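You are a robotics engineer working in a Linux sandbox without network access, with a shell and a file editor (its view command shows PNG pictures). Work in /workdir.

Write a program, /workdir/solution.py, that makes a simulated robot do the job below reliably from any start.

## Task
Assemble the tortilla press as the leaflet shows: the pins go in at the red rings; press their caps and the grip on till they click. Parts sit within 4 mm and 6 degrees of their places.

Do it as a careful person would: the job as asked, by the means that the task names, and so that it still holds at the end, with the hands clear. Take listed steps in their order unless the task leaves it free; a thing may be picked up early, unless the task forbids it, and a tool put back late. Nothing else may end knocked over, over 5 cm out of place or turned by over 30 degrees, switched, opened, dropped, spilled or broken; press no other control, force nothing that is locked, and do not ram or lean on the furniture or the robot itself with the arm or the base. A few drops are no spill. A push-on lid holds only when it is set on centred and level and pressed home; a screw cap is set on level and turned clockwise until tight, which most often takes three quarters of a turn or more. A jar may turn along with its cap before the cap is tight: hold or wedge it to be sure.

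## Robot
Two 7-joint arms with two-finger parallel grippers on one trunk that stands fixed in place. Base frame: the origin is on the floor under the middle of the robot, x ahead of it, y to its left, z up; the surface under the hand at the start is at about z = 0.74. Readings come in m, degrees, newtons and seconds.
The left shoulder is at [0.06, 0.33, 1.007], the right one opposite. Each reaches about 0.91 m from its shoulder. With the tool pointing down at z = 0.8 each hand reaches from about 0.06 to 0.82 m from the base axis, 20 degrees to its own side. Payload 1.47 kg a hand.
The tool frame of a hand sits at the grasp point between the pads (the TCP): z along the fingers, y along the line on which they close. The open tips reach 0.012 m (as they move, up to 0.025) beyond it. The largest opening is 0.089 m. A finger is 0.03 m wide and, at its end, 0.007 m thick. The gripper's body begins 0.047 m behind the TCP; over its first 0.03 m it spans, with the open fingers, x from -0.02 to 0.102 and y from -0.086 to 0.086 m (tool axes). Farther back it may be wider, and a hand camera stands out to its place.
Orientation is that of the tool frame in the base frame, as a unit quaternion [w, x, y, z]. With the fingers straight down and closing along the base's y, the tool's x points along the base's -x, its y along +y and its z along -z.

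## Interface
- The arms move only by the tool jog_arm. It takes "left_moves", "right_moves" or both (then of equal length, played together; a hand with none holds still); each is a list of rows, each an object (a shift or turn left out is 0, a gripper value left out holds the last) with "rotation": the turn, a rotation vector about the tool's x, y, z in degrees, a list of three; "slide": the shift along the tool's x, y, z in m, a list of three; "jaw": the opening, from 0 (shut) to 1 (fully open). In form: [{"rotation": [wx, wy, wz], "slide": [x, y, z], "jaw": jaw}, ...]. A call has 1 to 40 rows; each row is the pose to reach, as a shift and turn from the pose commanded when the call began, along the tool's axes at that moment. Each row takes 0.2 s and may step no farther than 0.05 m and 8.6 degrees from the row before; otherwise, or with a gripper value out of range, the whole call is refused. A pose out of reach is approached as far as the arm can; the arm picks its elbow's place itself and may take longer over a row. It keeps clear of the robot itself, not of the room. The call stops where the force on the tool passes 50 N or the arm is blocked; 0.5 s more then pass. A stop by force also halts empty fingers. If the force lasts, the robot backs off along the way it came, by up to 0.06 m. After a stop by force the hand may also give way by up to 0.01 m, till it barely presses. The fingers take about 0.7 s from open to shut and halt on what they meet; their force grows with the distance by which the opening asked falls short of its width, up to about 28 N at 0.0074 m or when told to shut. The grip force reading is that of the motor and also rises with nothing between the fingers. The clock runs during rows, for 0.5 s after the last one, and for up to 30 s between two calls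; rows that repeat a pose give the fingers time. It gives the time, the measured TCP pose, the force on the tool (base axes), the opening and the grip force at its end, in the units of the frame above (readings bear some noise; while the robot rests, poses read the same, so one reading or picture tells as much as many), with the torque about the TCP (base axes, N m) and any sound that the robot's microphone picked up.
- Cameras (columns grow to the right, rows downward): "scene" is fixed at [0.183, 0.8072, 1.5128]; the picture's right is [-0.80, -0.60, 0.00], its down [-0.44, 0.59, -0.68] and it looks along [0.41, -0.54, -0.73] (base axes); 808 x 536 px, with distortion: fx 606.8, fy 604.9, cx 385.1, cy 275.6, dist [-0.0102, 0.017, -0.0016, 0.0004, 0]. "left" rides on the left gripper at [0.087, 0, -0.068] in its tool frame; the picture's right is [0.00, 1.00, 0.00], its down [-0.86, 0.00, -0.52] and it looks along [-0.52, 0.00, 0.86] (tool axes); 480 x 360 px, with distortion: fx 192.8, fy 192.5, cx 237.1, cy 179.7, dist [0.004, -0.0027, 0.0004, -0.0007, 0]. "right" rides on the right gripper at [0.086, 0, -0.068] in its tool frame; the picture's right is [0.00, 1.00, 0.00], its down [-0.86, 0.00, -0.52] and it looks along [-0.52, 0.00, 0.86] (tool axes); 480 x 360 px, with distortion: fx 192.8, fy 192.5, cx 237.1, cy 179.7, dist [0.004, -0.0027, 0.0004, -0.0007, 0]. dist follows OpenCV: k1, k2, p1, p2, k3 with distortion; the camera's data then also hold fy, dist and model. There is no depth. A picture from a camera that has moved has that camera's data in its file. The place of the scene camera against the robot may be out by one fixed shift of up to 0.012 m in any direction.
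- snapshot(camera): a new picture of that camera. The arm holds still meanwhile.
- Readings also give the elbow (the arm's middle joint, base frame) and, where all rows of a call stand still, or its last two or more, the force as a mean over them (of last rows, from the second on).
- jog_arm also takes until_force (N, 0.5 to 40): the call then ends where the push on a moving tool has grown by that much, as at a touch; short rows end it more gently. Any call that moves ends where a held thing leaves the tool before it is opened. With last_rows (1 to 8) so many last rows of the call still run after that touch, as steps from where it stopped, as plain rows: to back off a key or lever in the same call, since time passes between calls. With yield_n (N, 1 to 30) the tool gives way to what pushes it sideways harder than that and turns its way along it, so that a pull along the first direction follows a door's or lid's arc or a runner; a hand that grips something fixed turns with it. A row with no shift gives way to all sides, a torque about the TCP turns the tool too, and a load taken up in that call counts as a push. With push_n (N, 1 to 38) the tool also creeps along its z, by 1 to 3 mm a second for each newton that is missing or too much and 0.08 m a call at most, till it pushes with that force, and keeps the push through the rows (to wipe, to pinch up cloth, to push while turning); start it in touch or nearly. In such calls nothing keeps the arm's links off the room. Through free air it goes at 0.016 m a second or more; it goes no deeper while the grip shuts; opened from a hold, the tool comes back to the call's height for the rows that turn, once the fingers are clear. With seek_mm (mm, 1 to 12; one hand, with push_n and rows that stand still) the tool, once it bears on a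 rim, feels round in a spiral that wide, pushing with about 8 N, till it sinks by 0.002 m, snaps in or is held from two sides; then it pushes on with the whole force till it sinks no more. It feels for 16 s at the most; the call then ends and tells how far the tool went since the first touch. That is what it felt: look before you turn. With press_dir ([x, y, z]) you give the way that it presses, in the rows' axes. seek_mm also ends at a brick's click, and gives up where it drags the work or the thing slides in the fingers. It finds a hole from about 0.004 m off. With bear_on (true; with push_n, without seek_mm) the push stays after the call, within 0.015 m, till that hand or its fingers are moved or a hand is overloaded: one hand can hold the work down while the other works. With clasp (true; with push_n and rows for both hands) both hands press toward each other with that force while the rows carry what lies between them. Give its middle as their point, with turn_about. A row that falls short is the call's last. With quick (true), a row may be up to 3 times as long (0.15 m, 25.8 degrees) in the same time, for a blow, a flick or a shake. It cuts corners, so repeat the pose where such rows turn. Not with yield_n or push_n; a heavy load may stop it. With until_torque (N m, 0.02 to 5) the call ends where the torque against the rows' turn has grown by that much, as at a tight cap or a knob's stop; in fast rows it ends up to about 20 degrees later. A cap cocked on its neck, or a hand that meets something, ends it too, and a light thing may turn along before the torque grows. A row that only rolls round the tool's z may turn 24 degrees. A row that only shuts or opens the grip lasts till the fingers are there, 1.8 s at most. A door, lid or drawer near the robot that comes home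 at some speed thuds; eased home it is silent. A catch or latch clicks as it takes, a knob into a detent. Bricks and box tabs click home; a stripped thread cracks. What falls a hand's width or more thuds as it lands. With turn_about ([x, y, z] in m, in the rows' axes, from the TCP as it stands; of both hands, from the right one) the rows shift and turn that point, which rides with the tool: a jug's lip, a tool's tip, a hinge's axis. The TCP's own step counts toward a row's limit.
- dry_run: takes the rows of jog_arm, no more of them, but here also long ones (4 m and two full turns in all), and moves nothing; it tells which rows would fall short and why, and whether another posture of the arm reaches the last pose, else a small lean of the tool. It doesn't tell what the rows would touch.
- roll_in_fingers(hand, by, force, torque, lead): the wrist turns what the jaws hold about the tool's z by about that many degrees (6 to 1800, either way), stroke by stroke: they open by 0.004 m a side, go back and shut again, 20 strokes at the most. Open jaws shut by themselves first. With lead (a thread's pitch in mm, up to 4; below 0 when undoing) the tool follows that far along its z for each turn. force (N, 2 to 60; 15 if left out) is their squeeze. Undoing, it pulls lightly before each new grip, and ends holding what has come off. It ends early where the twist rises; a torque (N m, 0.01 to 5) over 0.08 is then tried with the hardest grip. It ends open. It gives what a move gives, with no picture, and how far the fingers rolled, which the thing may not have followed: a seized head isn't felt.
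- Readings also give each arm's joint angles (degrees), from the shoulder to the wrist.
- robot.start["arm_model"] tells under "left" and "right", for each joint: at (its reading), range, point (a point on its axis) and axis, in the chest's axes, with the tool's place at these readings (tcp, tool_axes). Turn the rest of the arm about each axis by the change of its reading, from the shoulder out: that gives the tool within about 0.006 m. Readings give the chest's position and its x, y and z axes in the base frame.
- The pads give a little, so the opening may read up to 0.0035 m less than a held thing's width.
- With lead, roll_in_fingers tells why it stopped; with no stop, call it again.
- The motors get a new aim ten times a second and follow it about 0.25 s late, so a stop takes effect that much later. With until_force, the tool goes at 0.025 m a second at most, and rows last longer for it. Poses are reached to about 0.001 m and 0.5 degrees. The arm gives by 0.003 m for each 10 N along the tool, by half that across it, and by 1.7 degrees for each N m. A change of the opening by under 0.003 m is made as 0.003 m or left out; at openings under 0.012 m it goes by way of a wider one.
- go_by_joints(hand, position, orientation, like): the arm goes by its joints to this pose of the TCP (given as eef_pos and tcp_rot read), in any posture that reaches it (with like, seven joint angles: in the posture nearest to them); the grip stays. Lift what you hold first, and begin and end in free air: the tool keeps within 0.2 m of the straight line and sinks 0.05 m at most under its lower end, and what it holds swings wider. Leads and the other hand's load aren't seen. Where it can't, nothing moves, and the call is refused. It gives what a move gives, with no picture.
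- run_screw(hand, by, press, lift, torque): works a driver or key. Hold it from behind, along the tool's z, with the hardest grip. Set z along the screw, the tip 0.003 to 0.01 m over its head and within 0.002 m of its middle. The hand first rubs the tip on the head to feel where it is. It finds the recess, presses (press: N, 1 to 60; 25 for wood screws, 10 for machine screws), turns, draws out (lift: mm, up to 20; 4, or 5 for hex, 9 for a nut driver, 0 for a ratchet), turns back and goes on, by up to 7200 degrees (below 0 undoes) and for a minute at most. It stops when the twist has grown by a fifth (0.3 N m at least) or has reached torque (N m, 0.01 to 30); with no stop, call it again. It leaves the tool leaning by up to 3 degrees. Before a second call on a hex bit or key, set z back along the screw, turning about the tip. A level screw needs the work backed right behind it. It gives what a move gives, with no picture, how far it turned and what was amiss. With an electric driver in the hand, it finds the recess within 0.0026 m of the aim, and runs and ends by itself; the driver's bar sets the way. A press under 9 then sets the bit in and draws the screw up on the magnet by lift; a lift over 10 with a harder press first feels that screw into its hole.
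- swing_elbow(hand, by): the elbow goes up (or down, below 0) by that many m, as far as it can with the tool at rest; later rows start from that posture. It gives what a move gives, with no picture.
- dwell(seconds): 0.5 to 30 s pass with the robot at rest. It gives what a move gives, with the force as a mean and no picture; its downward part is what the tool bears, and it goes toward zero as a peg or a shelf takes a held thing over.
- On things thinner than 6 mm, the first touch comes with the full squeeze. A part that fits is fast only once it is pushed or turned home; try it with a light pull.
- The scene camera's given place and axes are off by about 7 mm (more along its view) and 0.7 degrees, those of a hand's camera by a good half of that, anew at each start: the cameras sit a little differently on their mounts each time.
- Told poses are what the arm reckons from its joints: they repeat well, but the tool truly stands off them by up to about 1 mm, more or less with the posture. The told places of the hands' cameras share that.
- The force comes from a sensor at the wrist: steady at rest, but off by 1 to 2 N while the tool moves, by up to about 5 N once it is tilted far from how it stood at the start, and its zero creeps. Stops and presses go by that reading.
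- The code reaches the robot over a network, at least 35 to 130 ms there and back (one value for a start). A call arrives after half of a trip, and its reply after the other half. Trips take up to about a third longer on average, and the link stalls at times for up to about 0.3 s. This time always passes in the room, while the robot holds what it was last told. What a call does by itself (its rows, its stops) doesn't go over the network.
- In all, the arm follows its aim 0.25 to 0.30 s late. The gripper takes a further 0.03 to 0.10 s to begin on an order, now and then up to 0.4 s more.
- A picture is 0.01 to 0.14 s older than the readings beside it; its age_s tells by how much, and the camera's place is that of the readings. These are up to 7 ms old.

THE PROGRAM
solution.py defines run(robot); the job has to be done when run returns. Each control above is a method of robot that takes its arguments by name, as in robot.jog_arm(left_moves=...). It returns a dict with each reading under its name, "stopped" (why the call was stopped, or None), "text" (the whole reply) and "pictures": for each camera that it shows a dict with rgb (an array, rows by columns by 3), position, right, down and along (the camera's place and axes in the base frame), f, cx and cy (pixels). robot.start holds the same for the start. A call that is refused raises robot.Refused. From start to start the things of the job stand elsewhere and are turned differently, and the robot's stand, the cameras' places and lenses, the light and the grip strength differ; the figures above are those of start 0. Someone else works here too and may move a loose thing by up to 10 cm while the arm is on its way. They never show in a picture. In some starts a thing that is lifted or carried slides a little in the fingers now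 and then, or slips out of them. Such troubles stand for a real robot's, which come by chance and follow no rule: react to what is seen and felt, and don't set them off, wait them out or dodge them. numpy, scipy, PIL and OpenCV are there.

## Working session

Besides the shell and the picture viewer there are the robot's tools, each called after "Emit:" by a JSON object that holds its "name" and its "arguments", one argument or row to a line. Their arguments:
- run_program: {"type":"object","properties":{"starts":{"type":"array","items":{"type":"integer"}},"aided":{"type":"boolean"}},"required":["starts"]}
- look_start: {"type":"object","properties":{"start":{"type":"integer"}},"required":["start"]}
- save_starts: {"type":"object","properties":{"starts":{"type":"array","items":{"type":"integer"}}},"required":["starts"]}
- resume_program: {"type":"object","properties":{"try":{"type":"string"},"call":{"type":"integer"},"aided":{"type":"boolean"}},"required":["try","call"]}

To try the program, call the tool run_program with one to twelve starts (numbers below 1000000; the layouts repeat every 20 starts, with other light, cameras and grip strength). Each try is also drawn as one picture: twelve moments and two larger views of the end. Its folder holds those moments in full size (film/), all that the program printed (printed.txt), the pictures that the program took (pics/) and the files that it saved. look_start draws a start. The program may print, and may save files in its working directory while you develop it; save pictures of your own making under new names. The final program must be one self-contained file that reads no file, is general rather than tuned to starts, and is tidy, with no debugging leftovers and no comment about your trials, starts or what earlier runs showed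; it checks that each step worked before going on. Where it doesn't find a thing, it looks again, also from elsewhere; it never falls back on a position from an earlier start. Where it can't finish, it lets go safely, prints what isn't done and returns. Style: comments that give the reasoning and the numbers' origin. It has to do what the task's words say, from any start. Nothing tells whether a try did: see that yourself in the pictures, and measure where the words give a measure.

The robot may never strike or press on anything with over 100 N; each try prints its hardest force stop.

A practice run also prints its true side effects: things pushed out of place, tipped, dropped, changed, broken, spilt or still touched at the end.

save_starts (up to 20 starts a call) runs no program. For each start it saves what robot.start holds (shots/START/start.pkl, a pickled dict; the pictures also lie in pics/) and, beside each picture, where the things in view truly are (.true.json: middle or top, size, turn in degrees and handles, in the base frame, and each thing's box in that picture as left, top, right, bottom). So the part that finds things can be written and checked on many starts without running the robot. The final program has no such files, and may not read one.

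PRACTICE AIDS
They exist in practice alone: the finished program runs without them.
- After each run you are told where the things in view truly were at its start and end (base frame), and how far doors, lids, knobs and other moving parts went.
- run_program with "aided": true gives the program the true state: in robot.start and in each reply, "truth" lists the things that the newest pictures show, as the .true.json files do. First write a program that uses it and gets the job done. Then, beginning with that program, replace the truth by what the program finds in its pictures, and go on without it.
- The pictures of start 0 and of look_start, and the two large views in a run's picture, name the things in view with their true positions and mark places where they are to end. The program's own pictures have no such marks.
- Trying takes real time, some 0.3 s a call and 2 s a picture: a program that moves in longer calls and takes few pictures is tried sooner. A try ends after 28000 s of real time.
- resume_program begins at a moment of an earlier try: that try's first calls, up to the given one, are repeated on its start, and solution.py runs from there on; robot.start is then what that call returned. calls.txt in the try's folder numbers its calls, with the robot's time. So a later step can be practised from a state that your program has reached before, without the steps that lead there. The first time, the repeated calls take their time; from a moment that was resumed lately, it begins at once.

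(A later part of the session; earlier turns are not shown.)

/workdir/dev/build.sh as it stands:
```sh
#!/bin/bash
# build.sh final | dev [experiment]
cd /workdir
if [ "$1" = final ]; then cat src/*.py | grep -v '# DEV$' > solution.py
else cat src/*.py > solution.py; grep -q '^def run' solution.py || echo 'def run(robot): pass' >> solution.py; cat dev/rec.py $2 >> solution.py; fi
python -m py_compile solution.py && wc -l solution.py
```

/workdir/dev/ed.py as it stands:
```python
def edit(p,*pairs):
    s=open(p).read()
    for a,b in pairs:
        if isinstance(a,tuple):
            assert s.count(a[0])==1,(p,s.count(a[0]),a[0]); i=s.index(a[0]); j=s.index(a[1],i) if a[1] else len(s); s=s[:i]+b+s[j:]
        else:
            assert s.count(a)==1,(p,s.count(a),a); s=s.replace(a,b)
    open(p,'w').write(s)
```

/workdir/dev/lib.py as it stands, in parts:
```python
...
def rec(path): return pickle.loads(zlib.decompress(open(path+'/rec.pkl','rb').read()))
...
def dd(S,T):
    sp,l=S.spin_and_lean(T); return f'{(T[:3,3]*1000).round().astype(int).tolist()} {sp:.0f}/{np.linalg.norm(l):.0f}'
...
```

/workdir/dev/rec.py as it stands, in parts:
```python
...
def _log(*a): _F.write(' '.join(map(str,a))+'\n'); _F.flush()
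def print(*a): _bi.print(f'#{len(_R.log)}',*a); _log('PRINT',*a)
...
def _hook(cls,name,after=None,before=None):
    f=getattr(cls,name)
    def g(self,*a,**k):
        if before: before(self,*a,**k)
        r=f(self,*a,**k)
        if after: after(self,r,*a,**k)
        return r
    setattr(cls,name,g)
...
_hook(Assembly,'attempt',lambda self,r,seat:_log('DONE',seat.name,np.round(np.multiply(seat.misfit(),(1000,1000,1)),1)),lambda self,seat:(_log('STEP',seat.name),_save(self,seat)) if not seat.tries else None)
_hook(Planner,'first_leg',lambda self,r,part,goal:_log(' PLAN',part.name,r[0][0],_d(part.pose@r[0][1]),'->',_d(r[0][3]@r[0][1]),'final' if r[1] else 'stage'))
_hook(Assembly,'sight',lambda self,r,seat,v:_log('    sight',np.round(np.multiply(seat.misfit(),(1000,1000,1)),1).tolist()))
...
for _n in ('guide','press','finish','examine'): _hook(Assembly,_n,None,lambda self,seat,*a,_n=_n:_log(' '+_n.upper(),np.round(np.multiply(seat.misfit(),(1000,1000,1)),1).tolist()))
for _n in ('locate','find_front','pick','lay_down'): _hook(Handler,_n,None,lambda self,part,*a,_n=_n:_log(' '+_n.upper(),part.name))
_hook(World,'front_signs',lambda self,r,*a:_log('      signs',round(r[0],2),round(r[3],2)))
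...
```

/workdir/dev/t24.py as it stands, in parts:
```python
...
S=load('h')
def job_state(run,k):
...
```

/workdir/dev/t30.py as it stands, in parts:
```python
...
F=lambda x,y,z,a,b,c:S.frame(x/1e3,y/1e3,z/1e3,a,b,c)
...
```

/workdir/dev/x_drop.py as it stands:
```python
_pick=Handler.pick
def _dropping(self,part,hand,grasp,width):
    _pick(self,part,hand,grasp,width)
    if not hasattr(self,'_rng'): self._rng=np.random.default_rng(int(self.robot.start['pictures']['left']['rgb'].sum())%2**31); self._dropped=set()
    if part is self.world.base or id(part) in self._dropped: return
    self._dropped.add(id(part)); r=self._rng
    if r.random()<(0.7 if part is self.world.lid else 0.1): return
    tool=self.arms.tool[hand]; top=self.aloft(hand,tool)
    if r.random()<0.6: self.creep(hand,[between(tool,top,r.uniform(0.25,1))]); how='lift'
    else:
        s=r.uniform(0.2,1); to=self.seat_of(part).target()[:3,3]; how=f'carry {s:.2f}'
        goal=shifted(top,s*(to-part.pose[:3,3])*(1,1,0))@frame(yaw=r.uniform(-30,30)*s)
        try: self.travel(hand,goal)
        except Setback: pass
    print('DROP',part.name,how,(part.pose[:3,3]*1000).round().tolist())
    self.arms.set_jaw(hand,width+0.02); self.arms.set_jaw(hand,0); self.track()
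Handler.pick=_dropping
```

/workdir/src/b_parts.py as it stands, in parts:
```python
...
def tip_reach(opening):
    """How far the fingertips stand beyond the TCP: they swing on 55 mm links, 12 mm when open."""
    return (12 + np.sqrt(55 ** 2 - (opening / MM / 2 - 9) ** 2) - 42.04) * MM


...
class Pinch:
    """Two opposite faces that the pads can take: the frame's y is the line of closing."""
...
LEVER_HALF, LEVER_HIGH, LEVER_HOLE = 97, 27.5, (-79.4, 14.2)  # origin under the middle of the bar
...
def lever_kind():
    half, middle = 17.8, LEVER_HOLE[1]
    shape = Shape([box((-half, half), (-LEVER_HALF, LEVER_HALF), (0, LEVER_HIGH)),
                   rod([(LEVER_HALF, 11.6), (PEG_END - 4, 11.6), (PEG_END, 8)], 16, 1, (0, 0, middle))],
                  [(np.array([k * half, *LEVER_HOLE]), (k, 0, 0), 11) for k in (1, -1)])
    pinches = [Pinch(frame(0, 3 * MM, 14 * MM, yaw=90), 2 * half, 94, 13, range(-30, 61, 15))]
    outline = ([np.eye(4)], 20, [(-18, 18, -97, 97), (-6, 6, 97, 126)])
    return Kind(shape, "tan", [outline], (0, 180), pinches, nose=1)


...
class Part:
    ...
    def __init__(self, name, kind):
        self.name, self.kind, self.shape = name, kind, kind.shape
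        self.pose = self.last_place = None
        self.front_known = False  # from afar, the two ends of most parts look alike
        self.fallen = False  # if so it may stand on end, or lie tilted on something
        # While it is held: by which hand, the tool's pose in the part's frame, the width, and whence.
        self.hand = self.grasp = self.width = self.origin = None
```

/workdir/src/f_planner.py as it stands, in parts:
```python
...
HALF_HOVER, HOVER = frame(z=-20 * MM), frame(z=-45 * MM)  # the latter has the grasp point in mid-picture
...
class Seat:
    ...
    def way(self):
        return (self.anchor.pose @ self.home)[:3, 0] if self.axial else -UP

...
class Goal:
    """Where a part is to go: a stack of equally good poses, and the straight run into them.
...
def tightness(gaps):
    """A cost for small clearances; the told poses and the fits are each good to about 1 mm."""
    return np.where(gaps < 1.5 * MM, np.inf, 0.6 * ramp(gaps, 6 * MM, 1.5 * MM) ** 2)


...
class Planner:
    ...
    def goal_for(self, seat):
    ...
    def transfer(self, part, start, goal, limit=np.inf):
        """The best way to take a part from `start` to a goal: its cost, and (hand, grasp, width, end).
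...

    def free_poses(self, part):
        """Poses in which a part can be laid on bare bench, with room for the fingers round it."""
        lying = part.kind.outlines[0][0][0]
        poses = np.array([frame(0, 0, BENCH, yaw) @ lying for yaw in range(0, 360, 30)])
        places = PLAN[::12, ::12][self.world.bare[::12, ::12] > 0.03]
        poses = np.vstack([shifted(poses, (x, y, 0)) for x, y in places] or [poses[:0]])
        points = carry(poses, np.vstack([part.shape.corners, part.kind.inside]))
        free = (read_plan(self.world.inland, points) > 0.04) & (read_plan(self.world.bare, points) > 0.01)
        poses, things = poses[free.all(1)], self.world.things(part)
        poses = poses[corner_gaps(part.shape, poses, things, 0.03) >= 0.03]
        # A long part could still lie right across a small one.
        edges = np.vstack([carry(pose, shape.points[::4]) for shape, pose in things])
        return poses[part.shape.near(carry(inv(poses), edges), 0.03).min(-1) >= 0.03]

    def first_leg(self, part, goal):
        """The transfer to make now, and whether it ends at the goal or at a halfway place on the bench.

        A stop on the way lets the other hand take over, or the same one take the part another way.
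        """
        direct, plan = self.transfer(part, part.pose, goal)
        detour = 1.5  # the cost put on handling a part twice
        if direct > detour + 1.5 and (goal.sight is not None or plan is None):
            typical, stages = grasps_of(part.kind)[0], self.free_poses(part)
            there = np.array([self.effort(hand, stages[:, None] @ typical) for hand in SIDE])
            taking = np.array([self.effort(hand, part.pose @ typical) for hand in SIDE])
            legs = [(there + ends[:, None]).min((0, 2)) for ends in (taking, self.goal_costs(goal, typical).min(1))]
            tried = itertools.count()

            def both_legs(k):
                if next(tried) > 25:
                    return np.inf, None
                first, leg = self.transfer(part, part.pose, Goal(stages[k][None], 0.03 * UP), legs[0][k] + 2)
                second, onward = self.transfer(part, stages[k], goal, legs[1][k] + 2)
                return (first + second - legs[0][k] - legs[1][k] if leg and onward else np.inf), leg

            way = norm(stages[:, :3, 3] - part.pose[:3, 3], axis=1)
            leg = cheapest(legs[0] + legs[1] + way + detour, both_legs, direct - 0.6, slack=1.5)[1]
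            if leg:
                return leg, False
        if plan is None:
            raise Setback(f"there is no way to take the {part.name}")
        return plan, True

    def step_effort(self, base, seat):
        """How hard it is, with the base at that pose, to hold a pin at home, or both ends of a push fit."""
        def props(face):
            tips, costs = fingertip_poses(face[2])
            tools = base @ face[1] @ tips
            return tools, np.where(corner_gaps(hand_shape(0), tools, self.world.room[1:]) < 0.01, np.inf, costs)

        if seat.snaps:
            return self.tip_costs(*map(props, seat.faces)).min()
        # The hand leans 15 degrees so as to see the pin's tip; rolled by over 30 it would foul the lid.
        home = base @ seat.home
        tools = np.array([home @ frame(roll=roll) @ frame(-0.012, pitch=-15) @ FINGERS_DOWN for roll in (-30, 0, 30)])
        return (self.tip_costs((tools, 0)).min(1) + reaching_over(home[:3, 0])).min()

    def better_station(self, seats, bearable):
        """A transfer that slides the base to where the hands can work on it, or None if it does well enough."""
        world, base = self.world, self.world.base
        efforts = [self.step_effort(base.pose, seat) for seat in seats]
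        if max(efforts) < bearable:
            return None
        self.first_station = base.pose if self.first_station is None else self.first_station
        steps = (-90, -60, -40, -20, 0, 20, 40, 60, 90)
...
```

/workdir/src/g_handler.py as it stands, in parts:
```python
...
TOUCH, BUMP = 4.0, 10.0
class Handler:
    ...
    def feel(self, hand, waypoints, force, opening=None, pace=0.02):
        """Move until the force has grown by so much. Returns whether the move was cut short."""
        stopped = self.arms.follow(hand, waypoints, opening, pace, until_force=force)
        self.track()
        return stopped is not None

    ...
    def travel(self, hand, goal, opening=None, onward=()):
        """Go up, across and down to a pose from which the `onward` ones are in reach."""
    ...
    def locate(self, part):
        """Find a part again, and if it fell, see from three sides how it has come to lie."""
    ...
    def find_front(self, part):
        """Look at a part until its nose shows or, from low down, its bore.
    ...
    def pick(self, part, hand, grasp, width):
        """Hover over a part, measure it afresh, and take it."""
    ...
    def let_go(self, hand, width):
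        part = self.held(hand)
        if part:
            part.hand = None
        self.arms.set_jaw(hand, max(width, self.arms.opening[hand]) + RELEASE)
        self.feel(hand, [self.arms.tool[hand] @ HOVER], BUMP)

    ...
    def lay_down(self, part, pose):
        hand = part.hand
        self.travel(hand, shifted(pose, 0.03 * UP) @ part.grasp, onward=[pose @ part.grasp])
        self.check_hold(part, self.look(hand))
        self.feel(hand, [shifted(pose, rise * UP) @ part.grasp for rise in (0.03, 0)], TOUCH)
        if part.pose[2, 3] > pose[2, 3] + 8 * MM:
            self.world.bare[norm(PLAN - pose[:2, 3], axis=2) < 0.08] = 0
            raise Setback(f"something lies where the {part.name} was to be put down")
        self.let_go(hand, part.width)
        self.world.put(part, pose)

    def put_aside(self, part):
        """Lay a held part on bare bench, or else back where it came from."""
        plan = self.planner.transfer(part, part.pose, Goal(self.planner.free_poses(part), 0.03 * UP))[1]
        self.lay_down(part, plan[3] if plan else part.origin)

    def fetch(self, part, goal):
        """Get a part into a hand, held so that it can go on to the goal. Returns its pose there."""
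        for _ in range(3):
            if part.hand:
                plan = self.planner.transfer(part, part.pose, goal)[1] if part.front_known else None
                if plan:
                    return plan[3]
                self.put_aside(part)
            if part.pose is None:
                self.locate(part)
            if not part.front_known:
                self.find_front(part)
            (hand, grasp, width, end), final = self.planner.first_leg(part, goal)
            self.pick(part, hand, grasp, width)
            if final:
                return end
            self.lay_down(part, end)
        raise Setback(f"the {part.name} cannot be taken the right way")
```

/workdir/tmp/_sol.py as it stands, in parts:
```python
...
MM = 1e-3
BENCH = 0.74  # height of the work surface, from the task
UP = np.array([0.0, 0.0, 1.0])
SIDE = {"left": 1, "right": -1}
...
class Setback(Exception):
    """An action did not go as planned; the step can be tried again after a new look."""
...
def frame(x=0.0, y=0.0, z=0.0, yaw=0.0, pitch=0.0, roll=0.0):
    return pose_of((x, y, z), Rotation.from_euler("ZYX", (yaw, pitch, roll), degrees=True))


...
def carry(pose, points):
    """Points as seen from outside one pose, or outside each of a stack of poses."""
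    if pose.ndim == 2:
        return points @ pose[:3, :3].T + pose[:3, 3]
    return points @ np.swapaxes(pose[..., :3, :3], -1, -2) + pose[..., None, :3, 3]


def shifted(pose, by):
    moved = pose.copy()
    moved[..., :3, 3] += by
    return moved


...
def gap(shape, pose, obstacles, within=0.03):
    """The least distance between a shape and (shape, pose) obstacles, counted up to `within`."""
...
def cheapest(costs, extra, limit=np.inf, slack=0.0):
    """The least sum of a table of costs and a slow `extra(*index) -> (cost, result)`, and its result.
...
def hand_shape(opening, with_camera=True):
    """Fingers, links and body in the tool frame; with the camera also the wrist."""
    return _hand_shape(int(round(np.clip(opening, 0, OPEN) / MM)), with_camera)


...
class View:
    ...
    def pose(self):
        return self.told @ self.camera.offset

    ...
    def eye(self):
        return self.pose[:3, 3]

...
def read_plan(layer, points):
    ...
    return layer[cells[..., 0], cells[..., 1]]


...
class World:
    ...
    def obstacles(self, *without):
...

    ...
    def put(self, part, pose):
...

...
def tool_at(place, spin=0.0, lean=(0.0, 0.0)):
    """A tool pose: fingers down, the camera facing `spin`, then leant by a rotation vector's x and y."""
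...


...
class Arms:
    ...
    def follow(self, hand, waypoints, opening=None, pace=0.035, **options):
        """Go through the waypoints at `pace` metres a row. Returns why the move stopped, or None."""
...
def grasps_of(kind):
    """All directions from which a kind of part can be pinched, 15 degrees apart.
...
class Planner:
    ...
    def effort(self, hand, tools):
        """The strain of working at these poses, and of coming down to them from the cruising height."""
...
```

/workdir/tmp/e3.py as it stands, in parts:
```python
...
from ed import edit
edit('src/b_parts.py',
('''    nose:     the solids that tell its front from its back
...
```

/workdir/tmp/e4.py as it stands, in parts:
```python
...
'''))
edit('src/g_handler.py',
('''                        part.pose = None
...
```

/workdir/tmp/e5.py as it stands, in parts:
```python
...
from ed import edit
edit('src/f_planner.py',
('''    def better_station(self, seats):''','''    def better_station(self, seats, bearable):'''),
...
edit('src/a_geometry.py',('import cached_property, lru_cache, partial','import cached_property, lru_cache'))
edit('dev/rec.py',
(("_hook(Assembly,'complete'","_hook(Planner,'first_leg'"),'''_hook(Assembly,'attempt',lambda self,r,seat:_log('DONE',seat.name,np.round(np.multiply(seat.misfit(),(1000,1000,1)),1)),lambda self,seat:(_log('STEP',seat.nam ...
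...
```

```bash
cd /workdir && cat > dev/t31.py <<'E'
import sys; sys.path.insert(0,'dev')
from t30 import *
def why(run,k,pose):
    job=job_state(run,k); P=job.planner; w=job.world; part=job.seats[k].part; part.pose=pose
    typ,opts=S.grasps_of(part.kind); taking=np.array([P.effort(h,pose@typ) for h in S.SIDE]).min(0)
    names=[p.name for p in w.parts+[w.rest] if p.pose is not None and p is not part]+['bench','wall','leaf']
    obs=w.obstacles(part)
    for d in np.flatnonzero(np.isfinite(taking)):
        width,gr,costs=opts[d]; best=(-1,None)
        for g,c in zip(gr,costs):
            if np.isfinite(c):
                gs=[S.gap(S.hand_shape(width+S.SPARE),pose@g,[o],0.01) for o in obs]
                if min(gs)>best[0]: best=(min(gs),names[int(np.argmin(gs))],c)
        print(d,dd(S,pose@typ[d]),round(taking[d],2),round(best[0]*1000,1),best[1:])
why('013_start54',1,F(511.5,293,751.4,67,5,0))
why('013_start63',2,F(710.9,-75.2,751.4,-131,-89,-171))
E
python dev/t31.py
```

```text
16 [505, 279, 762] 67/55 0.6 -23.2 ('bench', np.float64(0.2277244897959184))
17 [505, 279, 762] -113/55 0.6 -21.3 ('lid', np.float64(0.8788852040816326))
18 [507, 282, 766] 67/40 0.32 -14.2 ('lid', np.float64(0.24958746126259382))
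19 [507, 282, 766] -113/40 0.32 -11.4 ('lid', np.float64(0.3056745824195009))
20 [508, 286, 769] 67/25 0.12 -13.0 ('lid', np.float64(1.1066297139481494))
21 [508, 286, 769] -113/25 0.12 -4.9 ('lid', np.float64(1.4431786042695263))
22 [510, 290, 770] 67/10 0.02 -7.3 ('base', np.float64(1.1856718340444987))
23 [510, 290, 770] -113/10 0.02 -2.5 ('lid', np.float64(1.3073784881569213))
24 [512, 295, 770] 67/5 0.01 0.6 ('lid', np.float64(1.5427959183673465))
25 [512, 295, 770] -113/5 0.0 0.6 ('lid', np.float64(1.5427959183673465))
26 [514, 299, 769] 67/20 0.2 -0.3 ('bench', np.float64(1.279559610605901))
27 [514, 299, 769] -113/20 0.08 -0.3 ('bench', np.float64(1.279559610605901))
28 [516, 303, 767] 67/35 0.5 -1.4 ('base', np.float64(1.3764346004384196))
29 [516, 303, 767] -113/35 0.24 -1.4 ('base', np.float64(1.3764346004384196))
30 [517, 306, 764] 67/50 0.85 -1.4 ('base', np.float64(0.9321213203435597))
31 [517, 306, 764] -113/50 0.49 -23.1 ('bench', np.float64(0.1603050865276332))
30 [704, -87, 765] 58/46 0.42 -9.9 ('bench', np.float64(1.1177791742562357))
31 [704, -87, 765] -122/46 0.42 -0.9 ('lever', np.float64(1.1177791742562357))
32 [706, -83, 768] 58/31 0.21 1.2 ('lever', np.float64(1.0560918367346939))
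33 [706, -83, 768] -122/31 0.19 1.2 ('lever', np.float64(1.0560918367346939))
34 [708, -80, 770] 58/16 0.32 2.4 ('lever', np.float64(0.7582141832127651))
35 [708, -80, 770] -122/16 0.14 2.4 ('lever', np.float64(0.7582141832127651))
36 [711, -75, 770] 58/1 1.82 2.7 ('lever', np.float64(0.7125925925925926))
37 [711, -75, 770] -122/1 1.49 2.7 ('lever', np.float64(0.7125925925925926))
78 [714, -88, 765] 103/46 1.73 -9.3 ('bench', np.float64(1.1177791742562357))
79 [714, -88, 765] -77/46 1.73 -0.1 ('lever', np.float64(0.7438638303408919))
80 [713, -85, 768] 103/31 1.36 2.7 ('lever', np.float64(1.0560918367346939))
81 [713, -85, 768] -77/31 1.36 2.7 ('lever', np.float64(1.0560918367346939))
82 [712, -80, 770] 103/16 1.26 3.8 ('lever', np.float64(0.7582141832127651))
83 [712, -80, 770] -77/16 1.26 3.8 ('lever', np.float64(0.7582141832127651))
84 [711, -75, 770] 103/1 1.49 5.5 ('lever', np.float64(0.7125925925925926))
85 [711, -75, 770] -77/1 1.49 5.5 ('lever', np.float64(0.7125925925925926))
88 [709, -66, 768] 103/29 0.9 6.3 ('lever', np.float64(1.1862694633408921))
89 [709, -66, 768] -77/29 0.9 -22.4 ('base', np.float64(0.013500000000000003))
90 [708, -62, 765] 103/44 0.7 4.3 ('lever', np.float64(1.081686856576275))
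91 [708, -62, 765] -77/44 0.7 -24.3 ('base', np.float64(0.3054170668145924))
132 [711, -75, 770] 148/1 1.49 -1.3 ('lever', np.float64(0.15703703703703709))
133 [711, -75, 770] -32/1 1.57 -1.3 ('lever', np.float64(0.15703703703703709))
134 [707, -73, 770] 148/15 0.35 0.4 ('lever', np.float64(0.2862114913153637))
135 [707, -73, 770] -32/15 0.36 0.4 ('lever', np.float64(0.2862114913153637))
136 [703, -70, 768] 148/30 0.19 1.1 ('lever', np.float64(1.0046292517006803))
137 [703, -70, 768] -32/30 0.19 -13.1 ('lid', np.float64(1.0560918367346939))
138 [699, -68, 765] 148/45 0.4 1.5 ('lever', np.float64(0.9964637754798363))
139 [699, -68, 765] -32/45 0.4 -14.8 ('lid', np.float64(0.9964637754798363))
180 [711, -75, 770] -167/1 1.49 -1.5 ('lever', np.float64(0.18703703703703708))
182 [706, -77, 770] -167/16 0.05 -1.6 ('lever', np.float64(1.1532935482921303))
184 [701, -78, 768] -167/31 0.19 -1.6 ('lever', np.float64(0.5724599395313681))
185 [701, -78, 768] 13/31 0.94 -3.6 ('lever', np.float64(1.0560918367346939))
186 [698, -78, 765] -167/46 0.41 -1.6 ('lever', np.float64(0.7438638303408918))
187 [698, -78, 765] 13/46 0.63 -17.3 ('lever', np.float64(1.0383194581293407))
```

```bash
cd /workdir && grep -h -H "PRINT" runs/01[012]_*/log.txt | grep -v -E "calls|assembled" | sed 's/runs\///; s/\/log.txt:PRINT//' | cut -c1-120 | head -70
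```

```text
010_start20 lid's pin: the lid's pin does not go in
010_start20 lid's pin: the lid's pin does not go in
010_start20 lid's pin: the lid's pin does not go in
010_start20 grip: the grip is not where it was
010_start20 grip: the grip is not where it was
010_start20 grip: the grip slipped out of the fingers
010_start20 grip: the grip is not to be found
010_start21 lid's pin's cap: it is not in its place
010_start21 lid's pin's cap: the cap is not where it was
010_start21 lid's pin's cap: the cap is not where it was
010_start21 lid's pin's cap: the cap is not where it was
010_start22 lid: it is not in its place
010_start22 lid: the lid is not to be found
010_start22 lid: the lid is not to be found
010_start22 lid: the lid was not where it had been
010_start23 lid: the lid has moved
010_start23 lever's pin: the lever's pin does not go in
010_start23 lever's pin: the lever's pin does not go in
010_start23 lever's pin: the lever's pin does not go in
010_start23 lever's pin: the lever's pin does not go in
010_start25 lid: the base is not to be found
010_start25 lid: the base is not to be found
010_start25 lid: the base is not to be found
010_start25 lid: the base is not to be found
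010_start26 lid's pin: the lid's pin does not go in
010_start26 lid's pin's cap: the left hand met something on its way
010_start26 lid's pin's cap: the cap was not where it had been
010_start26 lid's pin's cap: the left hand met something on its way
010_start26 lever: the lever was not where it had been
010_start26 lever's pin: the lever's pin does not go in
010_start26 grip: the bore of the grip is not to be seen
010_start26 grip: the grip is not where it was
010_start26 grip: the grip is not where it was
010_start26 grip: the grip is not where it was
010_start30 lid's pin: the lid's pin does not go in
010_start30 lid's pin's cap: the cap was not where it had been
010_start30 lid's pin's cap: the cap was not where it had been
010_start30 lid's pin's cap: the cap was not where it had been
010_start30 lid's pin's cap: the cap was not where it had been
011_start41 lid's pin: the pin was not where it had been
011_start41 lid's pin: the pin has moved
011_start41 lid's pin: the fingers missed the pin
011_start41 lid's pin: the pin has moved
011_start41 lid's pin: there is no way to take the pin
011_start41 lid's pin: the pin was not where it had been
011_start41 lever's pin: the pin was not where it had been
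011_start41 lever's pin: the pin was not where it had been
011_start42 grip: the grip does not go on
011_start42 grip: the left hand met something on its way
011_start42 grip: the grip does not go on
011_start43 lever's pin: the pin was not where it had been
011_start43 lever's pin: the pin was not where it had been
011_start45 lever's pin: the pin was not where it had been
011_start47 lid: the lid slipped out of the fingers
011_start47 lid: the lid slipped out of the fingers
011_start47 lever: the lever does not go in
011_start48 lever: the lever has moved
011_start50 lid: the lid has moved
012_start53 lever's pin: the pin has moved
012_start54 lever: the lever was not where it had been
012_start54 lever: the lever has moved
012_start54 lever: the lever was not where it had been
012_start54 lever: the lever was not where it had been
012_start54 lever: the lever has moved
012_start54 lever: the lever is not to be found
012_start54 lever: the lever is not to be found
012_start54 lever: the lever is not to be found
012_start54 Not done: lever, lever's pin, lever's pin's cap, grip, straightening
012_start57 lid's pin: the lid's pin does not go in
012_start57 lid's pin: the lid's pin does not go in
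```

```bash
cd /workdir && cp -r src bak/src_run013 && cat > tmp/e1.py <<'E'
import sys; sys.path.insert(0,'dev')
from ed import edit
edit('src/b_parts.py',
('''    outline = ([np.eye(4)], 20, [(-18, 18, -97, 97), (-6, 6, 97, 126)])
''','''    pinches.append(Pinch(frame(0, 3 * MM, 14 * MM, yaw=90, roll=90), LEVER_HIGH, 94, 17, (-15, 0, 15)))
    rests = [np.eye(4), frame(-middle * MM, 0, half * MM, pitch=90)]
    outline = (rests, 20, [(-18, 18, -97, 97), (-6, 6, 97, 126)])
'''),
('''        self.hand = self.grasp = self.width = self.origin = None
''','''        self.hand = self.grasp = self.width = self.origin = None

    @property
    def upended(self):
        """Whether it stands on its end or, the lever, on its side."""
        return abs(self.pose[2, 0]) > 0.8
'''))
edit('src/f_planner.py',
('''    def free_poses(self, part):
        """Poses in which a part can be laid on bare bench, with room for the fingers round it."""
        lying = part.kind.outlines[0][0][0]
        poses = np.array([frame(0, 0, BENCH, yaw) @ lying for yaw in range(0, 360, 30)])
''','''    def free_poses(self, part, tilt=0.0):
        """Poses in which a part can be laid on bare bench, with room for the fingers round it."""
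        lying = frame(pitch=tilt) @ part.kind.outlines[0][0][0]
        height = BENCH - carry(lying, part.shape.corners)[:, 2].min()
        poses = np.array([frame(0, 0, height, yaw) @ lying for yaw in range(0, 360, 30)])
'''),
('''        """The transfer to make now, and whether it ends at the goal or at a halfway place on the bench.

        A stop on the way lets the other hand take over, or the same one take the part another way.
        """
        direct, plan''','''        """The transfer to make now, or None, and whether it ends at the goal or halfway, on the bench.

        A stop on the way lets the other hand take over, or the same one take the part another way.
        """
        if part.upended:
            # The hand cannot lean far enough to lay it flat: tipped 12 degrees past its balance, it falls over.
            length, _, height = part.shape.high - part.shape.low
            tilt = np.sign(part.pose[2, 0]) * (12 - np.degrees(np.arctan2(length, height)))
            stages = self.free_poses(part, tilt)
            stages = stages[np.argsort(norm(stages[:, :3, 3] - part.pose[:3, 3], axis=1))[:240]]
            rolls = (0, 45, 90, 135) if part in self.world.caps else (0,)
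            stages = np.vstack([stages @ frame(roll=roll) for roll in rolls])
            return self.transfer(part, part.pose, Goal(stages, 0.03 * UP))[1], False
        direct, plan'''),
('''        if plan is None:
            raise Setback(f"there is no way to take the {part.name}")
        return plan, True
''','''        return plan, True

    def way_out(self, part):
        """How shut fingertips can slide a hemmed-in part into the open: (hand, pose on its top, shift), or None."""
        things = self.world.things(part) + self.world.room[1:]
        corners = carry(part.pose, part.shape.corners)

        def room(shift):
            on_bench = read_plan(self.world.inland, corners + shift).min() > 0.02
            return on_bench * sum(gap(part.shape, shifted(part.pose, share * shift), things) for share in (0.3, 1))

        shift = max([0.04 * frame(yaw=way)[:3, 0] for way in range(0, 360, 30)], key=room)
        if room(shift) < room(0) + 0.005:
            return None
        top = (*(part.pose @ part.kind.pinches[0].pose)[:2, 3], corners[:, 2].max() + tip_reach(0))
        tools = np.array([tool_at(top, spin) for spin in range(0, 360, 30)])

        def clear(side, k):
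            least = min(gap(hand_shape(0), shifted(tools[k], share * shift), things) for share in (0, 0.5, 1))
            return tightness(least), (list(SIDE)[side], tools[k], shift)

        return cheapest(np.array([self.effort(hand, tools) for hand in SIDE]), clear)[1]
'''))
edit('src/g_handler.py',
('''        self.let_go(hand, part.width)
        self.world.put(part, pose)

''','''        self.let_go(hand, part.width)
        self.world.put(part, pose)
        if abs(pose[2, 0]) > 0.3:  # it was set down on an edge, to fall over
            part.pose, part.fallen = None, True

    def drag_clear(self, part):
        """Slide a part away from what keeps the fingers from its sides; the pads grip better than the bench."""
        plan = self.planner.way_out(part)
        if plan is None:
            raise Setback(f"there is no way to take the {part.name}")
        hand, tool, shift = plan
        self.travel(hand, tool @ HOVER, 0, [tool, shifted(tool, shift)])
        self.feel(hand, [shifted(tool, -3 * MM * UP)], TOUCH, pace=0.004)
        self.arms.follow(hand, [shifted(self.arms.tool[hand], shift)], pace=0.004, push_n=TOUCH)
        self.feel(hand, [self.arms.tool[hand] @ HOVER], BUMP)
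        part.pose, part.fallen = None, True

'''),
(('''        for _ in range(3):
            if part.hand:''','''        raise Setback(f"the {part.name} cannot be taken'''),
'''        for _ in range(4):
            if part.hand:
                plan = self.planner.transfer(part, part.pose, goal)[1] if part.front_known else None
                if plan:
                    return plan[3]
                self.put_aside(part)
            if part.pose is None:
                self.locate(part)
            if not (part.front_known or part.upended):
                self.find_front(part)
            plan, final = self.planner.first_leg(part, goal)
            if plan is None:
                self.drag_clear(part)
                continue
            self.pick(part, *plan[:3])
            if final:
                return plan[3]
            self.lay_down(part, plan[3])
'''))
edit('dev/rec.py',("_hook(Planner,'first_leg',lambda self,r,part,goal:_log(","_hook(Planner,'first_leg',lambda self,r,part,goal:r[0] and _log("),
("('locate','find_front','pick','lay_down')","('locate','find_front','pick','lay_down','drag_clear')"))
E
python tmp/e1.py && cat > dev/t32.py <<'E'
import sys; sys.path.insert(0,'dev')
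from t24 import *
F=lambda x,y,z,a,b,c:S.frame(x/1e3,y/1e3,z/1e3,a,b,c)
def dbg(run,k,pose):
    job=job_state(run,k); P=job.planner; w=job.world; seat=job.seats[k]; part=seat.part
    part.pose=pose; part.front_known=True; t=time.time()
    r=P.first_leg(part,P.goal_for(seat))
    if r[0]: print(run,' leg',r[0][0],dd(S,pose@r[0][1]),dd(S,r[0][3]@r[0][1]),r[1],S.Rotation.from_matrix(r[0][3][:3,:3]).as_euler('ZYX',degrees=True).round(),time.time()-t)
    else:
        r=P.way_out(part); print(run,'drag',r and (r[0],dd(S,r[1]),r[2].round(3)),time.time()-t)
        if r: dbg(run,k,S.shifted(pose,r[2]))
dbg('013_start62',2,F(650.4,-68,750.9,172,-89,-104))
dbg('013_start63',2,F(710.9,-75.2,751.4,-131,-89,-171))
dbg('013_start63',2,F(710.9,-75.2,749.4,-131,90,-171))
dbg('013_start54',1,F(511.5,293,751.4,67,5,0))
dbg('013_start57',3,F(617.1,48.5,740,-91,-1,0))
dbg('013_start57',3,F(617.1,20,740,-91,0,0)@S.frame(-.0142,0,.0178,pitch=90))
E
python dev/t32.py
```

```text
013_start62  leg left [645, -57, 772] 113/46 [544, -190, 775] -0/13 False [180. -32. 135.] 24.400577545166016
013_start63  leg right [709, -79, 778] 58/16 [777, -197, 771] -150/43 False [-150.  -32.    0.] 13.569252490997314
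013_start63  leg right [703, -66, 771] 130/30 [635, -187, 776] -30/28 False [-30.  32.  90.] 8.207978010177612
013_start54 drag ('left', '[511, 293, 787] -120/0', array([-0.04,  0.  ,  0.  ])) 3.350616931915283
013_start54  leg left [467, 281, 773] 67/10 [500, 256, 815] -98/21 True [-96.   0.  15.] 0.08046936988830566
013_start57 drag ('left', '[620, 49, 792] 90/0', array([-0.  , -0.04,  0.  ])) 1.9611341953277588
013_start57  leg left [615, 9, 772] 179/15 [584, 170, 849] -175/15 True [-85.  -0.   0.] 0.050328731536865234
013_start57  leg left [620, 20, 783] 179/0 [573, 508, 778] -120/50 False [-30.  40.   0.] 1.447096824645996
```

```bash
cd /workdir && cat > tmp/e2.py <<'E'
import sys; sys.path.insert(0,'dev')
from ed import edit
edit('src/f_planner.py',
('''        if room(shift) < room(0) + 0.005:
''','''        if room(shift) < room(0) + 0.005 or corners[:, 2].min() > BENCH + 0.005:
'''))
E
python tmp/e2.py && dev/build.sh dev dev/x_drop.py
```

```text
2363 solution.py
```

Emit:
{"name": "run_program", "arguments": {
  "starts": [54,57,58,62,63,64]
}}

```text
start 54: the program ran to its end; ended at 1450 s after 601 calls; force stops 0; side effects: none; picture: runs/014_start54/film.png
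truly, at the start (base frame, m): press base middle [0.616, 0.179, 0.796], turned 84.0 degrees; press lid middle [0.596, 0.444, 0.763], turned -94.0 degrees; press lever middle [0.727, 0.01, 0.754], turned -86.0 degrees; hinge pin middle [0.494, -0.093, 0.76], turned -95.0 degrees; hinge pin middle [0.548, -0.097, 0.76], turned -95.0 degrees; lever grip middle [0.702, -0.069, 0.752], turned -105.0 degrees; end cap middle [0.624, -0.061, 0.751], turned 19.0 degrees; end cap middle [0.632, -0.2, 0.751], turned 19.0 degrees; pin rest middle [0.521, -0.09, 0.75], turned -95.0 degrees
truly, at the end (base frame, m): press base middle [0.616, 0.178, 0.796], turned 84.0 degrees; press lid middle [0.597, 0.18, 0.793], turned 84.0 degrees; press lever middle [0.638, 0.175, 0.831], turned 84.0 degrees; hinge pin middle [0.732, 0.168, 0.83], turned 174.0 degrees; hinge pin middle [0.502, 0.192, 0.794], turned 83.0 degrees; lever grip middle [0.52, 0.187, 0.831], turned 84.0 degrees; end cap middle [0.727, 0.114, 0.83], turned 174.0 degrees; end cap middle [0.496, 0.137, 0.794], turned 174.0 degrees; drip pan middle [0.625, 0.655, 0.752], turned 0.0 degrees
#135 DROP cap carry 0.86 [511.0, 93.0, 887.0]
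#137 lid's pin's cap: the cap slipped out of the fingers
#215 DROP lever lift [712.0, 9.0, 858.0]
#217 lever: the lever slipped out of the fingers
#293 DROP pin lift [490.0, -142.0, 829.0]
#295 lever's pin: the pin slipped out of the fingers
#403 DROP cap lift [624.0, -63.0, 869.0]
#405 lever's pin's cap: the cap slipped out of the fingers
#494 DROP grip lift [702.0, -70.0, 823.0]
#496 grip: the grip slipped out of the fingers
#526 grip: the grip has moved
#601 The press is assembled.
#601 calls 601 real 1882 cpu 58

start 57: the program ran to its end; ended at 1141 s after 496 calls; force stops 0; side effects: press pin0 on the floor; picture: runs/014_start57/film.png
truly, at the start (base frame, m): press base middle [0.659, 0.172, 0.796], turned -86.0 degrees; press lid middle [0.604, 0.44, 0.763], turned -132.0 degrees; press lever middle [0.635, 0.016, 0.754], turned -87.0 degrees; hinge pin middle [0.527, -0.109, 0.76], turned -112.0 degrees; hinge pin middle [0.577, -0.129, 0.76], turned -112.0 degrees; lever grip middle [0.818, -0.035, 0.752], turned -86.0 degrees; end cap middle [0.662, -0.054, 0.751], turned 10.0 degrees; end cap middle [0.669, -0.166, 0.751], turned 34.0 degrees; pin rest middle [0.553, -0.115, 0.75], turned -112.0 degrees
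truly, at the end (base frame, m): press base middle [0.562, 0.162, 0.796], turned -86.0 degrees; press lid middle [0.582, 0.164, 0.793], turned -85.0 degrees; press lever middle [0.539, 0.159, 0.831], turned -86.0 degrees; hinge pin middle [0.223, 0.009, 0.008], turned 39.0 degrees; hinge pin middle [0.677, 0.169, 0.794], turned -38.0 degrees; lever grip middle [0.818, -0.035, 0.752], turned -86.0 degrees; end cap middle [0.66, -0.07, 0.751], turned -30.0 degrees; end cap middle [0.673, 0.224, 0.794], turned 5.0 degrees; drip pan middle [0.625, 0.655, 0.752], turned 0.0 degrees
#82 DROP pin carry 0.78 [658.0, 53.0, 886.0]
#84 lid's pin: the pin slipped out of the fingers
#261 DROP cap carry 0.39 [672.0, -17.0, 886.0]
#263 lid's pin's cap: the cap slipped out of the fingers
#391 DROP pin carry 0.64 [468.0, 9.0, 887.0]
#393 lever's pin: the pin slipped out of the fingers
#441 lever's pin: there is no way to take the pin
#469 lever's pin: there is no way to take the pin
#469 lever's pin: there is no way to take the pin
#469 lever's pin: there is no way to take the pin
#493 lever's pin: there is no way to take the pin
#493 lever's pin: there is no way to take the pin
#493 lever's pin: there is no way to take the pin
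#496 Not done: lever's pin, lever's pin's cap, grip
#496 calls 496 real 1431 cpu 81

start 58: the program ran to its end; ended at 578 s after 235 calls; force stops 0; side effects: none; picture: runs/014_start58/film.png
truly, at the start (base frame, m): press base middle [0.631, 0.155, 0.796], turned -94.0 degrees; press lid middle [0.618, 0.438, 0.763], turned -1.0 degrees; press lever middle [0.634, -0.012, 0.754], turned -97.0 degrees; hinge pin middle [0.519, -0.131, 0.76], turned -115.0 degrees; hinge pin middle [0.568, -0.154, 0.76], turned -115.0 degrees; lever grip middle [0.829, 0.045, 0.752], turned -64.0 degrees; end cap middle [0.639, -0.129, 0.751], turned -25.0 degrees; end cap middle [0.663, -0.182, 0.751], turned 13.0 degrees; pin rest middle [0.546, -0.138, 0.75], turned -115.0 degrees
truly, at the end (base frame, m): press base middle [0.594, 0.158, 0.796], turned -93.0 degrees; press lid middle [0.615, 0.157, 0.793], turned -93.0 degrees; press lever middle [0.634, -0.012, 0.754], turned -97.0 degrees; hinge pin middle [0.764, 0.058, 0.748], turned -68.0 degrees; hinge pin middle [0.568, -0.154, 0.76], turned -96.0 degrees; lever grip middle [0.829, 0.045, 0.752], turned -64.0 degrees; end cap middle [0.639, -0.129, 0.751], turned -25.0 degrees; end cap middle [0.663, -0.182, 0.751], turned 13.0 degrees; drip pan middle [0.625, 0.655, 0.752], turned 0.0 degrees
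#56 lid's pin: there is no way to take the pin
#56 lid's pin: there is no way to take the pin
#97 lid's pin: there is no way to take the pin
#97 lid's pin: there is no way to take the pin
#97 lid's pin: there is no way to take the pin
#137 DROP pin carry 0.67 [641.0, 8.0, 887.0]
#139 lid's pin: the pin slipped out of the fingers
#231 lid's pin: there is no way to take the pin
#231 lid's pin: there is no way to take the pin
#235 Not done: lid's pin, lid's pin's cap, lever, lever's pin, lever's pin's cap, grip
#235 calls 235 real 722 cpu 89

start 62: the program ran to its end; ended at 1216 s after 522 calls; force stops 0; side effects: none; picture: runs/014_start62/film.png
truly, at the start (base frame, m): press base middle [0.601, 0.153, 0.796], turned -96.0 degrees; press lid middle [0.65, 0.418, 0.763], turned 61.0 degrees; press lever middle [0.658, 0.005, 0.754], turned -90.0 degrees; hinge pin middle [0.507, -0.082, 0.76], turned -103.0 degrees; hinge pin middle [0.56, -0.094, 0.76], turned -103.0 degrees; lever grip middle [0.64, -0.1, 0.752], turned -63.0 degrees; end cap middle [0.703, -0.077, 0.751], turned 8.0 degrees; end cap middle [0.844, -0.135, 0.751], turned 21.0 degrees; pin rest middle [0.535, -0.083, 0.75], turned -103.0 degrees
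truly, at the end (base frame, m): press base middle [0.602, 0.153, 0.796], turned -96.0 degrees; press lid middle [0.622, 0.152, 0.793], turned -96.0 degrees; press lever middle [0.579, 0.155, 0.831], turned 82.0 degrees; hinge pin middle [0.485, 0.164, 0.831], turned -6.0 degrees; hinge pin middle [0.717, 0.139, 0.794], turned -98.0 degrees; lever grip middle [0.64, -0.1, 0.752], turned -63.0 degrees; end cap middle [0.723, 0.193, 0.794], turned -7.0 degrees; end cap middle [0.872, -0.129, 0.751], turned 103.0 degrees; drip pan middle [0.625, 0.655, 0.752], turned 0.0 degrees; pressure knob middle [0.61, 0.745, 0.779], turned -90.0 degrees
#41 DROP lid lift [666.0, 410.0, 802.0]
#43 lid: the lid slipped out of the fingers
#99 DROP pin lift [548.0, -140.0, 848.0]
#101 lid's pin: the pin slipped out of the fingers
#186 DROP cap lift [702.0, -78.0, 868.0]
#188 lid's pin's cap: the cap slipped out of the fingers
#286 DROP lever carry 0.40 [612.0, 65.0, 876.0]
#288 lever: the lever slipped out of the fingers
#356 DROP pin lift [495.0, -129.0, 848.0]
#358 lever's pin: the pin slipped out of the fingers
#432 DROP cap lift [845.0, -135.0, 797.0]
#434 lever's pin's cap: the cap slipped out of the fingers
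#468 lever's pin's cap: there is no way to take the cap
#493 lever's pin's cap: there is no way to take the cap
#493 lever's pin's cap: there is no way to take the cap
#493 lever's pin's cap: there is no way to take the cap
#518 lever's pin's cap: there is no way to take the cap
#518 lever's pin's cap: there is no way to take the cap
#518 lever's pin's cap: there is no way to take the cap
#522 Not done: lever's pin's cap, grip
#522 calls 522 real 1553 cpu 157

start 63: the program ran to its end; ended at 2262 s after 918 calls; force stops 0; side effects: none; picture: runs/014_start63/film.png
truly, at the start (base frame, m): press base middle [0.584, 0.074, 0.796], turned -91.0 degrees; press lid middle [0.586, 0.352, 0.763], turned -112.0 degrees; press lever middle [0.674, -0.118, 0.754], turned -94.0 degrees; hinge pin middle [0.475, -0.19, 0.76], turned -87.0 degrees; hinge pin middle [0.529, -0.188, 0.76], turned -87.0 degrees; lever grip middle [0.597, -0.058, 0.752], turned -82.0 degrees; end cap middle [0.704, -0.269, 0.751], turned 0.0 degrees; end cap middle [0.731, -0.208, 0.751], turned 40.0 degrees; pin rest middle [0.502, -0.184, 0.75], turned -87.0 degrees
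truly, at the end (base frame, m): press base middle [0.585, 0.074, 0.796], turned -91.0 degrees; press lid middle [0.605, 0.075, 0.793], turned -90.0 degrees; press lever middle [0.561, 0.076, 0.831], turned -91.0 degrees; hinge pin middle [0.467, 0.073, 0.831], turned -1.0 degrees; lever grip middle [0.597, -0.058, 0.752], turned -82.0 degrees; brass wing nut middle [0.435, 0.635, 0.75], turned -90.0 degrees; pressure knob middle [0.56, 0.645, 0.779], turned -90.0 degrees; brass wing nut middle [0.495, 0.635, 0.75], turned -90.0 degrees; drip pan middle [0.575, 0.555, 0.752], turned 0.0 degrees; lower bearing middle [0.435, 0.71, 0.753], turned -90.0 degrees; upper bearing middle [0.497, 0.71, 0.775], turned -90.0 degrees; parts board middle [0.56, 0.705, 0.758], turned -90.0 degrees; lower bearing middle [0.435, 0.78, 0.753], turned -90.0 degrees; upper bearing middle [0.497, 0.78, 0.775], turned -90.0 degrees; coil spring middle [0.56, 0.77, 0.761], turned -90.0 degrees; pin rest middle [0.5, -0.185, 0.75], turned -88.0 degrees
#66 DROP pin lift [477.0, -237.0, 808.0]
#68 lid's pin: the pin slipped out of the fingers
#160 DROP cap carry 0.30 [723.0, -108.0, 886.0]
#162 lid's pin's cap: the cap slipped out of the fingers
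#262 DROP lever lift [659.0, -118.0, 791.0]
#264 lever: the lever slipped out of the fingers
#319 DROP pin lift [530.0, -234.0, 842.0]
#321 lever's pin: the pin slipped out of the fingers
#406 DROP cap carry 0.23 [648.0, -178.0, 885.0]
#408 lever's pin's cap: the cap slipped out of the fingers
#456 lever's pin's cap: the cap is not where it was
#597 lever's pin's cap: the cap is not where it was
#623 lever's pin's cap: the cap is not where it was
#683 lever's pin's cap: the cap is not where it was
#799 lever's pin's cap: the cap was not where it had been
#888 lever's pin's cap: the cap is not where it was
#914 lever's pin's cap: the cap is not where it was
#918 Not done: lever's pin's cap, grip
#918 calls 918 real 2986 cpu 260

start 64: the program ran to its end; ended at 514 s after 203 calls; force stops 0; side effects: none; picture: runs/014_start64/film.png
truly, at the start (base frame, m): press base middle [0.557, 0.158, 0.796], turned -86.0 degrees; press lid middle [0.584, 0.439, 0.763], turned -55.0 degrees; press lever middle [0.668, 0.005, 0.754], turned -94.0 degrees; hinge pin middle [0.454, -0.125, 0.76], turned -81.0 degrees; hinge pin middle [0.508, -0.116, 0.76], turned -81.0 degrees; lever grip middle [0.69, -0.084, 0.752], turned -110.0 degrees; end cap middle [0.604, -0.09, 0.751], turned 14.0 degrees; end cap middle [0.662, -0.193, 0.751], turned -16.0 degrees; pin rest middle [0.48, -0.116, 0.75], turned -81.0 degrees
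truly, at the end (base frame, m): press base middle [0.557, 0.158, 0.796], turned -86.0 degrees; press lid middle [0.577, 0.161, 0.793], turned -87.0 degrees; press lever middle [0.668, 0.005, 0.754], turned -94.0 degrees; hinge pin middle [0.674, 0.164, 0.794], turned -173.0 degrees; hinge pin middle [0.508, -0.116, 0.76], turned -61.0 degrees; lever grip middle [0.69, -0.084, 0.752], turned -110.0 degrees; end cap middle [0.604, -0.09, 0.751], turned 14.0 degrees; end cap middle [0.829, -0.026, 0.751], turned -32.0 degrees; drip pan middle [0.575, 0.655, 0.752], turned 0.0 degrees; pressure knob middle [0.56, 0.745, 0.779], turned -90.0 degrees; brass wing nut middle [0.495, 0.735, 0.75], turned -90.0 degrees; parts board middle [0.56, 0.805, 0.758], turned -90.0 degrees; coil spring middle [0.56, 0.815, 0.761], turned -90.0 degrees; crank handle middle [0.675, 0.751, 0.752], turned 148.0 degrees
#124 DROP cap carry 0.20 [663.0, -109.0, 886.0]
#126 lid's pin's cap: the cap slipped out of the fingers
#152 lid's pin's cap: there is no way to take the cap
#175 lid's pin's cap: there is no way to take the cap
#175 lid's pin's cap: there is no way to take the cap
#175 lid's pin's cap: there is no way to take the cap
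#199 lid's pin's cap: there is no way to take the cap
#199 lid's pin's cap: there is no way to take the cap
#199 lid's pin's cap: there is no way to take the cap
#203 Not done: lid's pin's cap, lever, lever's pin, lever's pin's cap, grip
#203 calls 203 real 657 cpu 76
```

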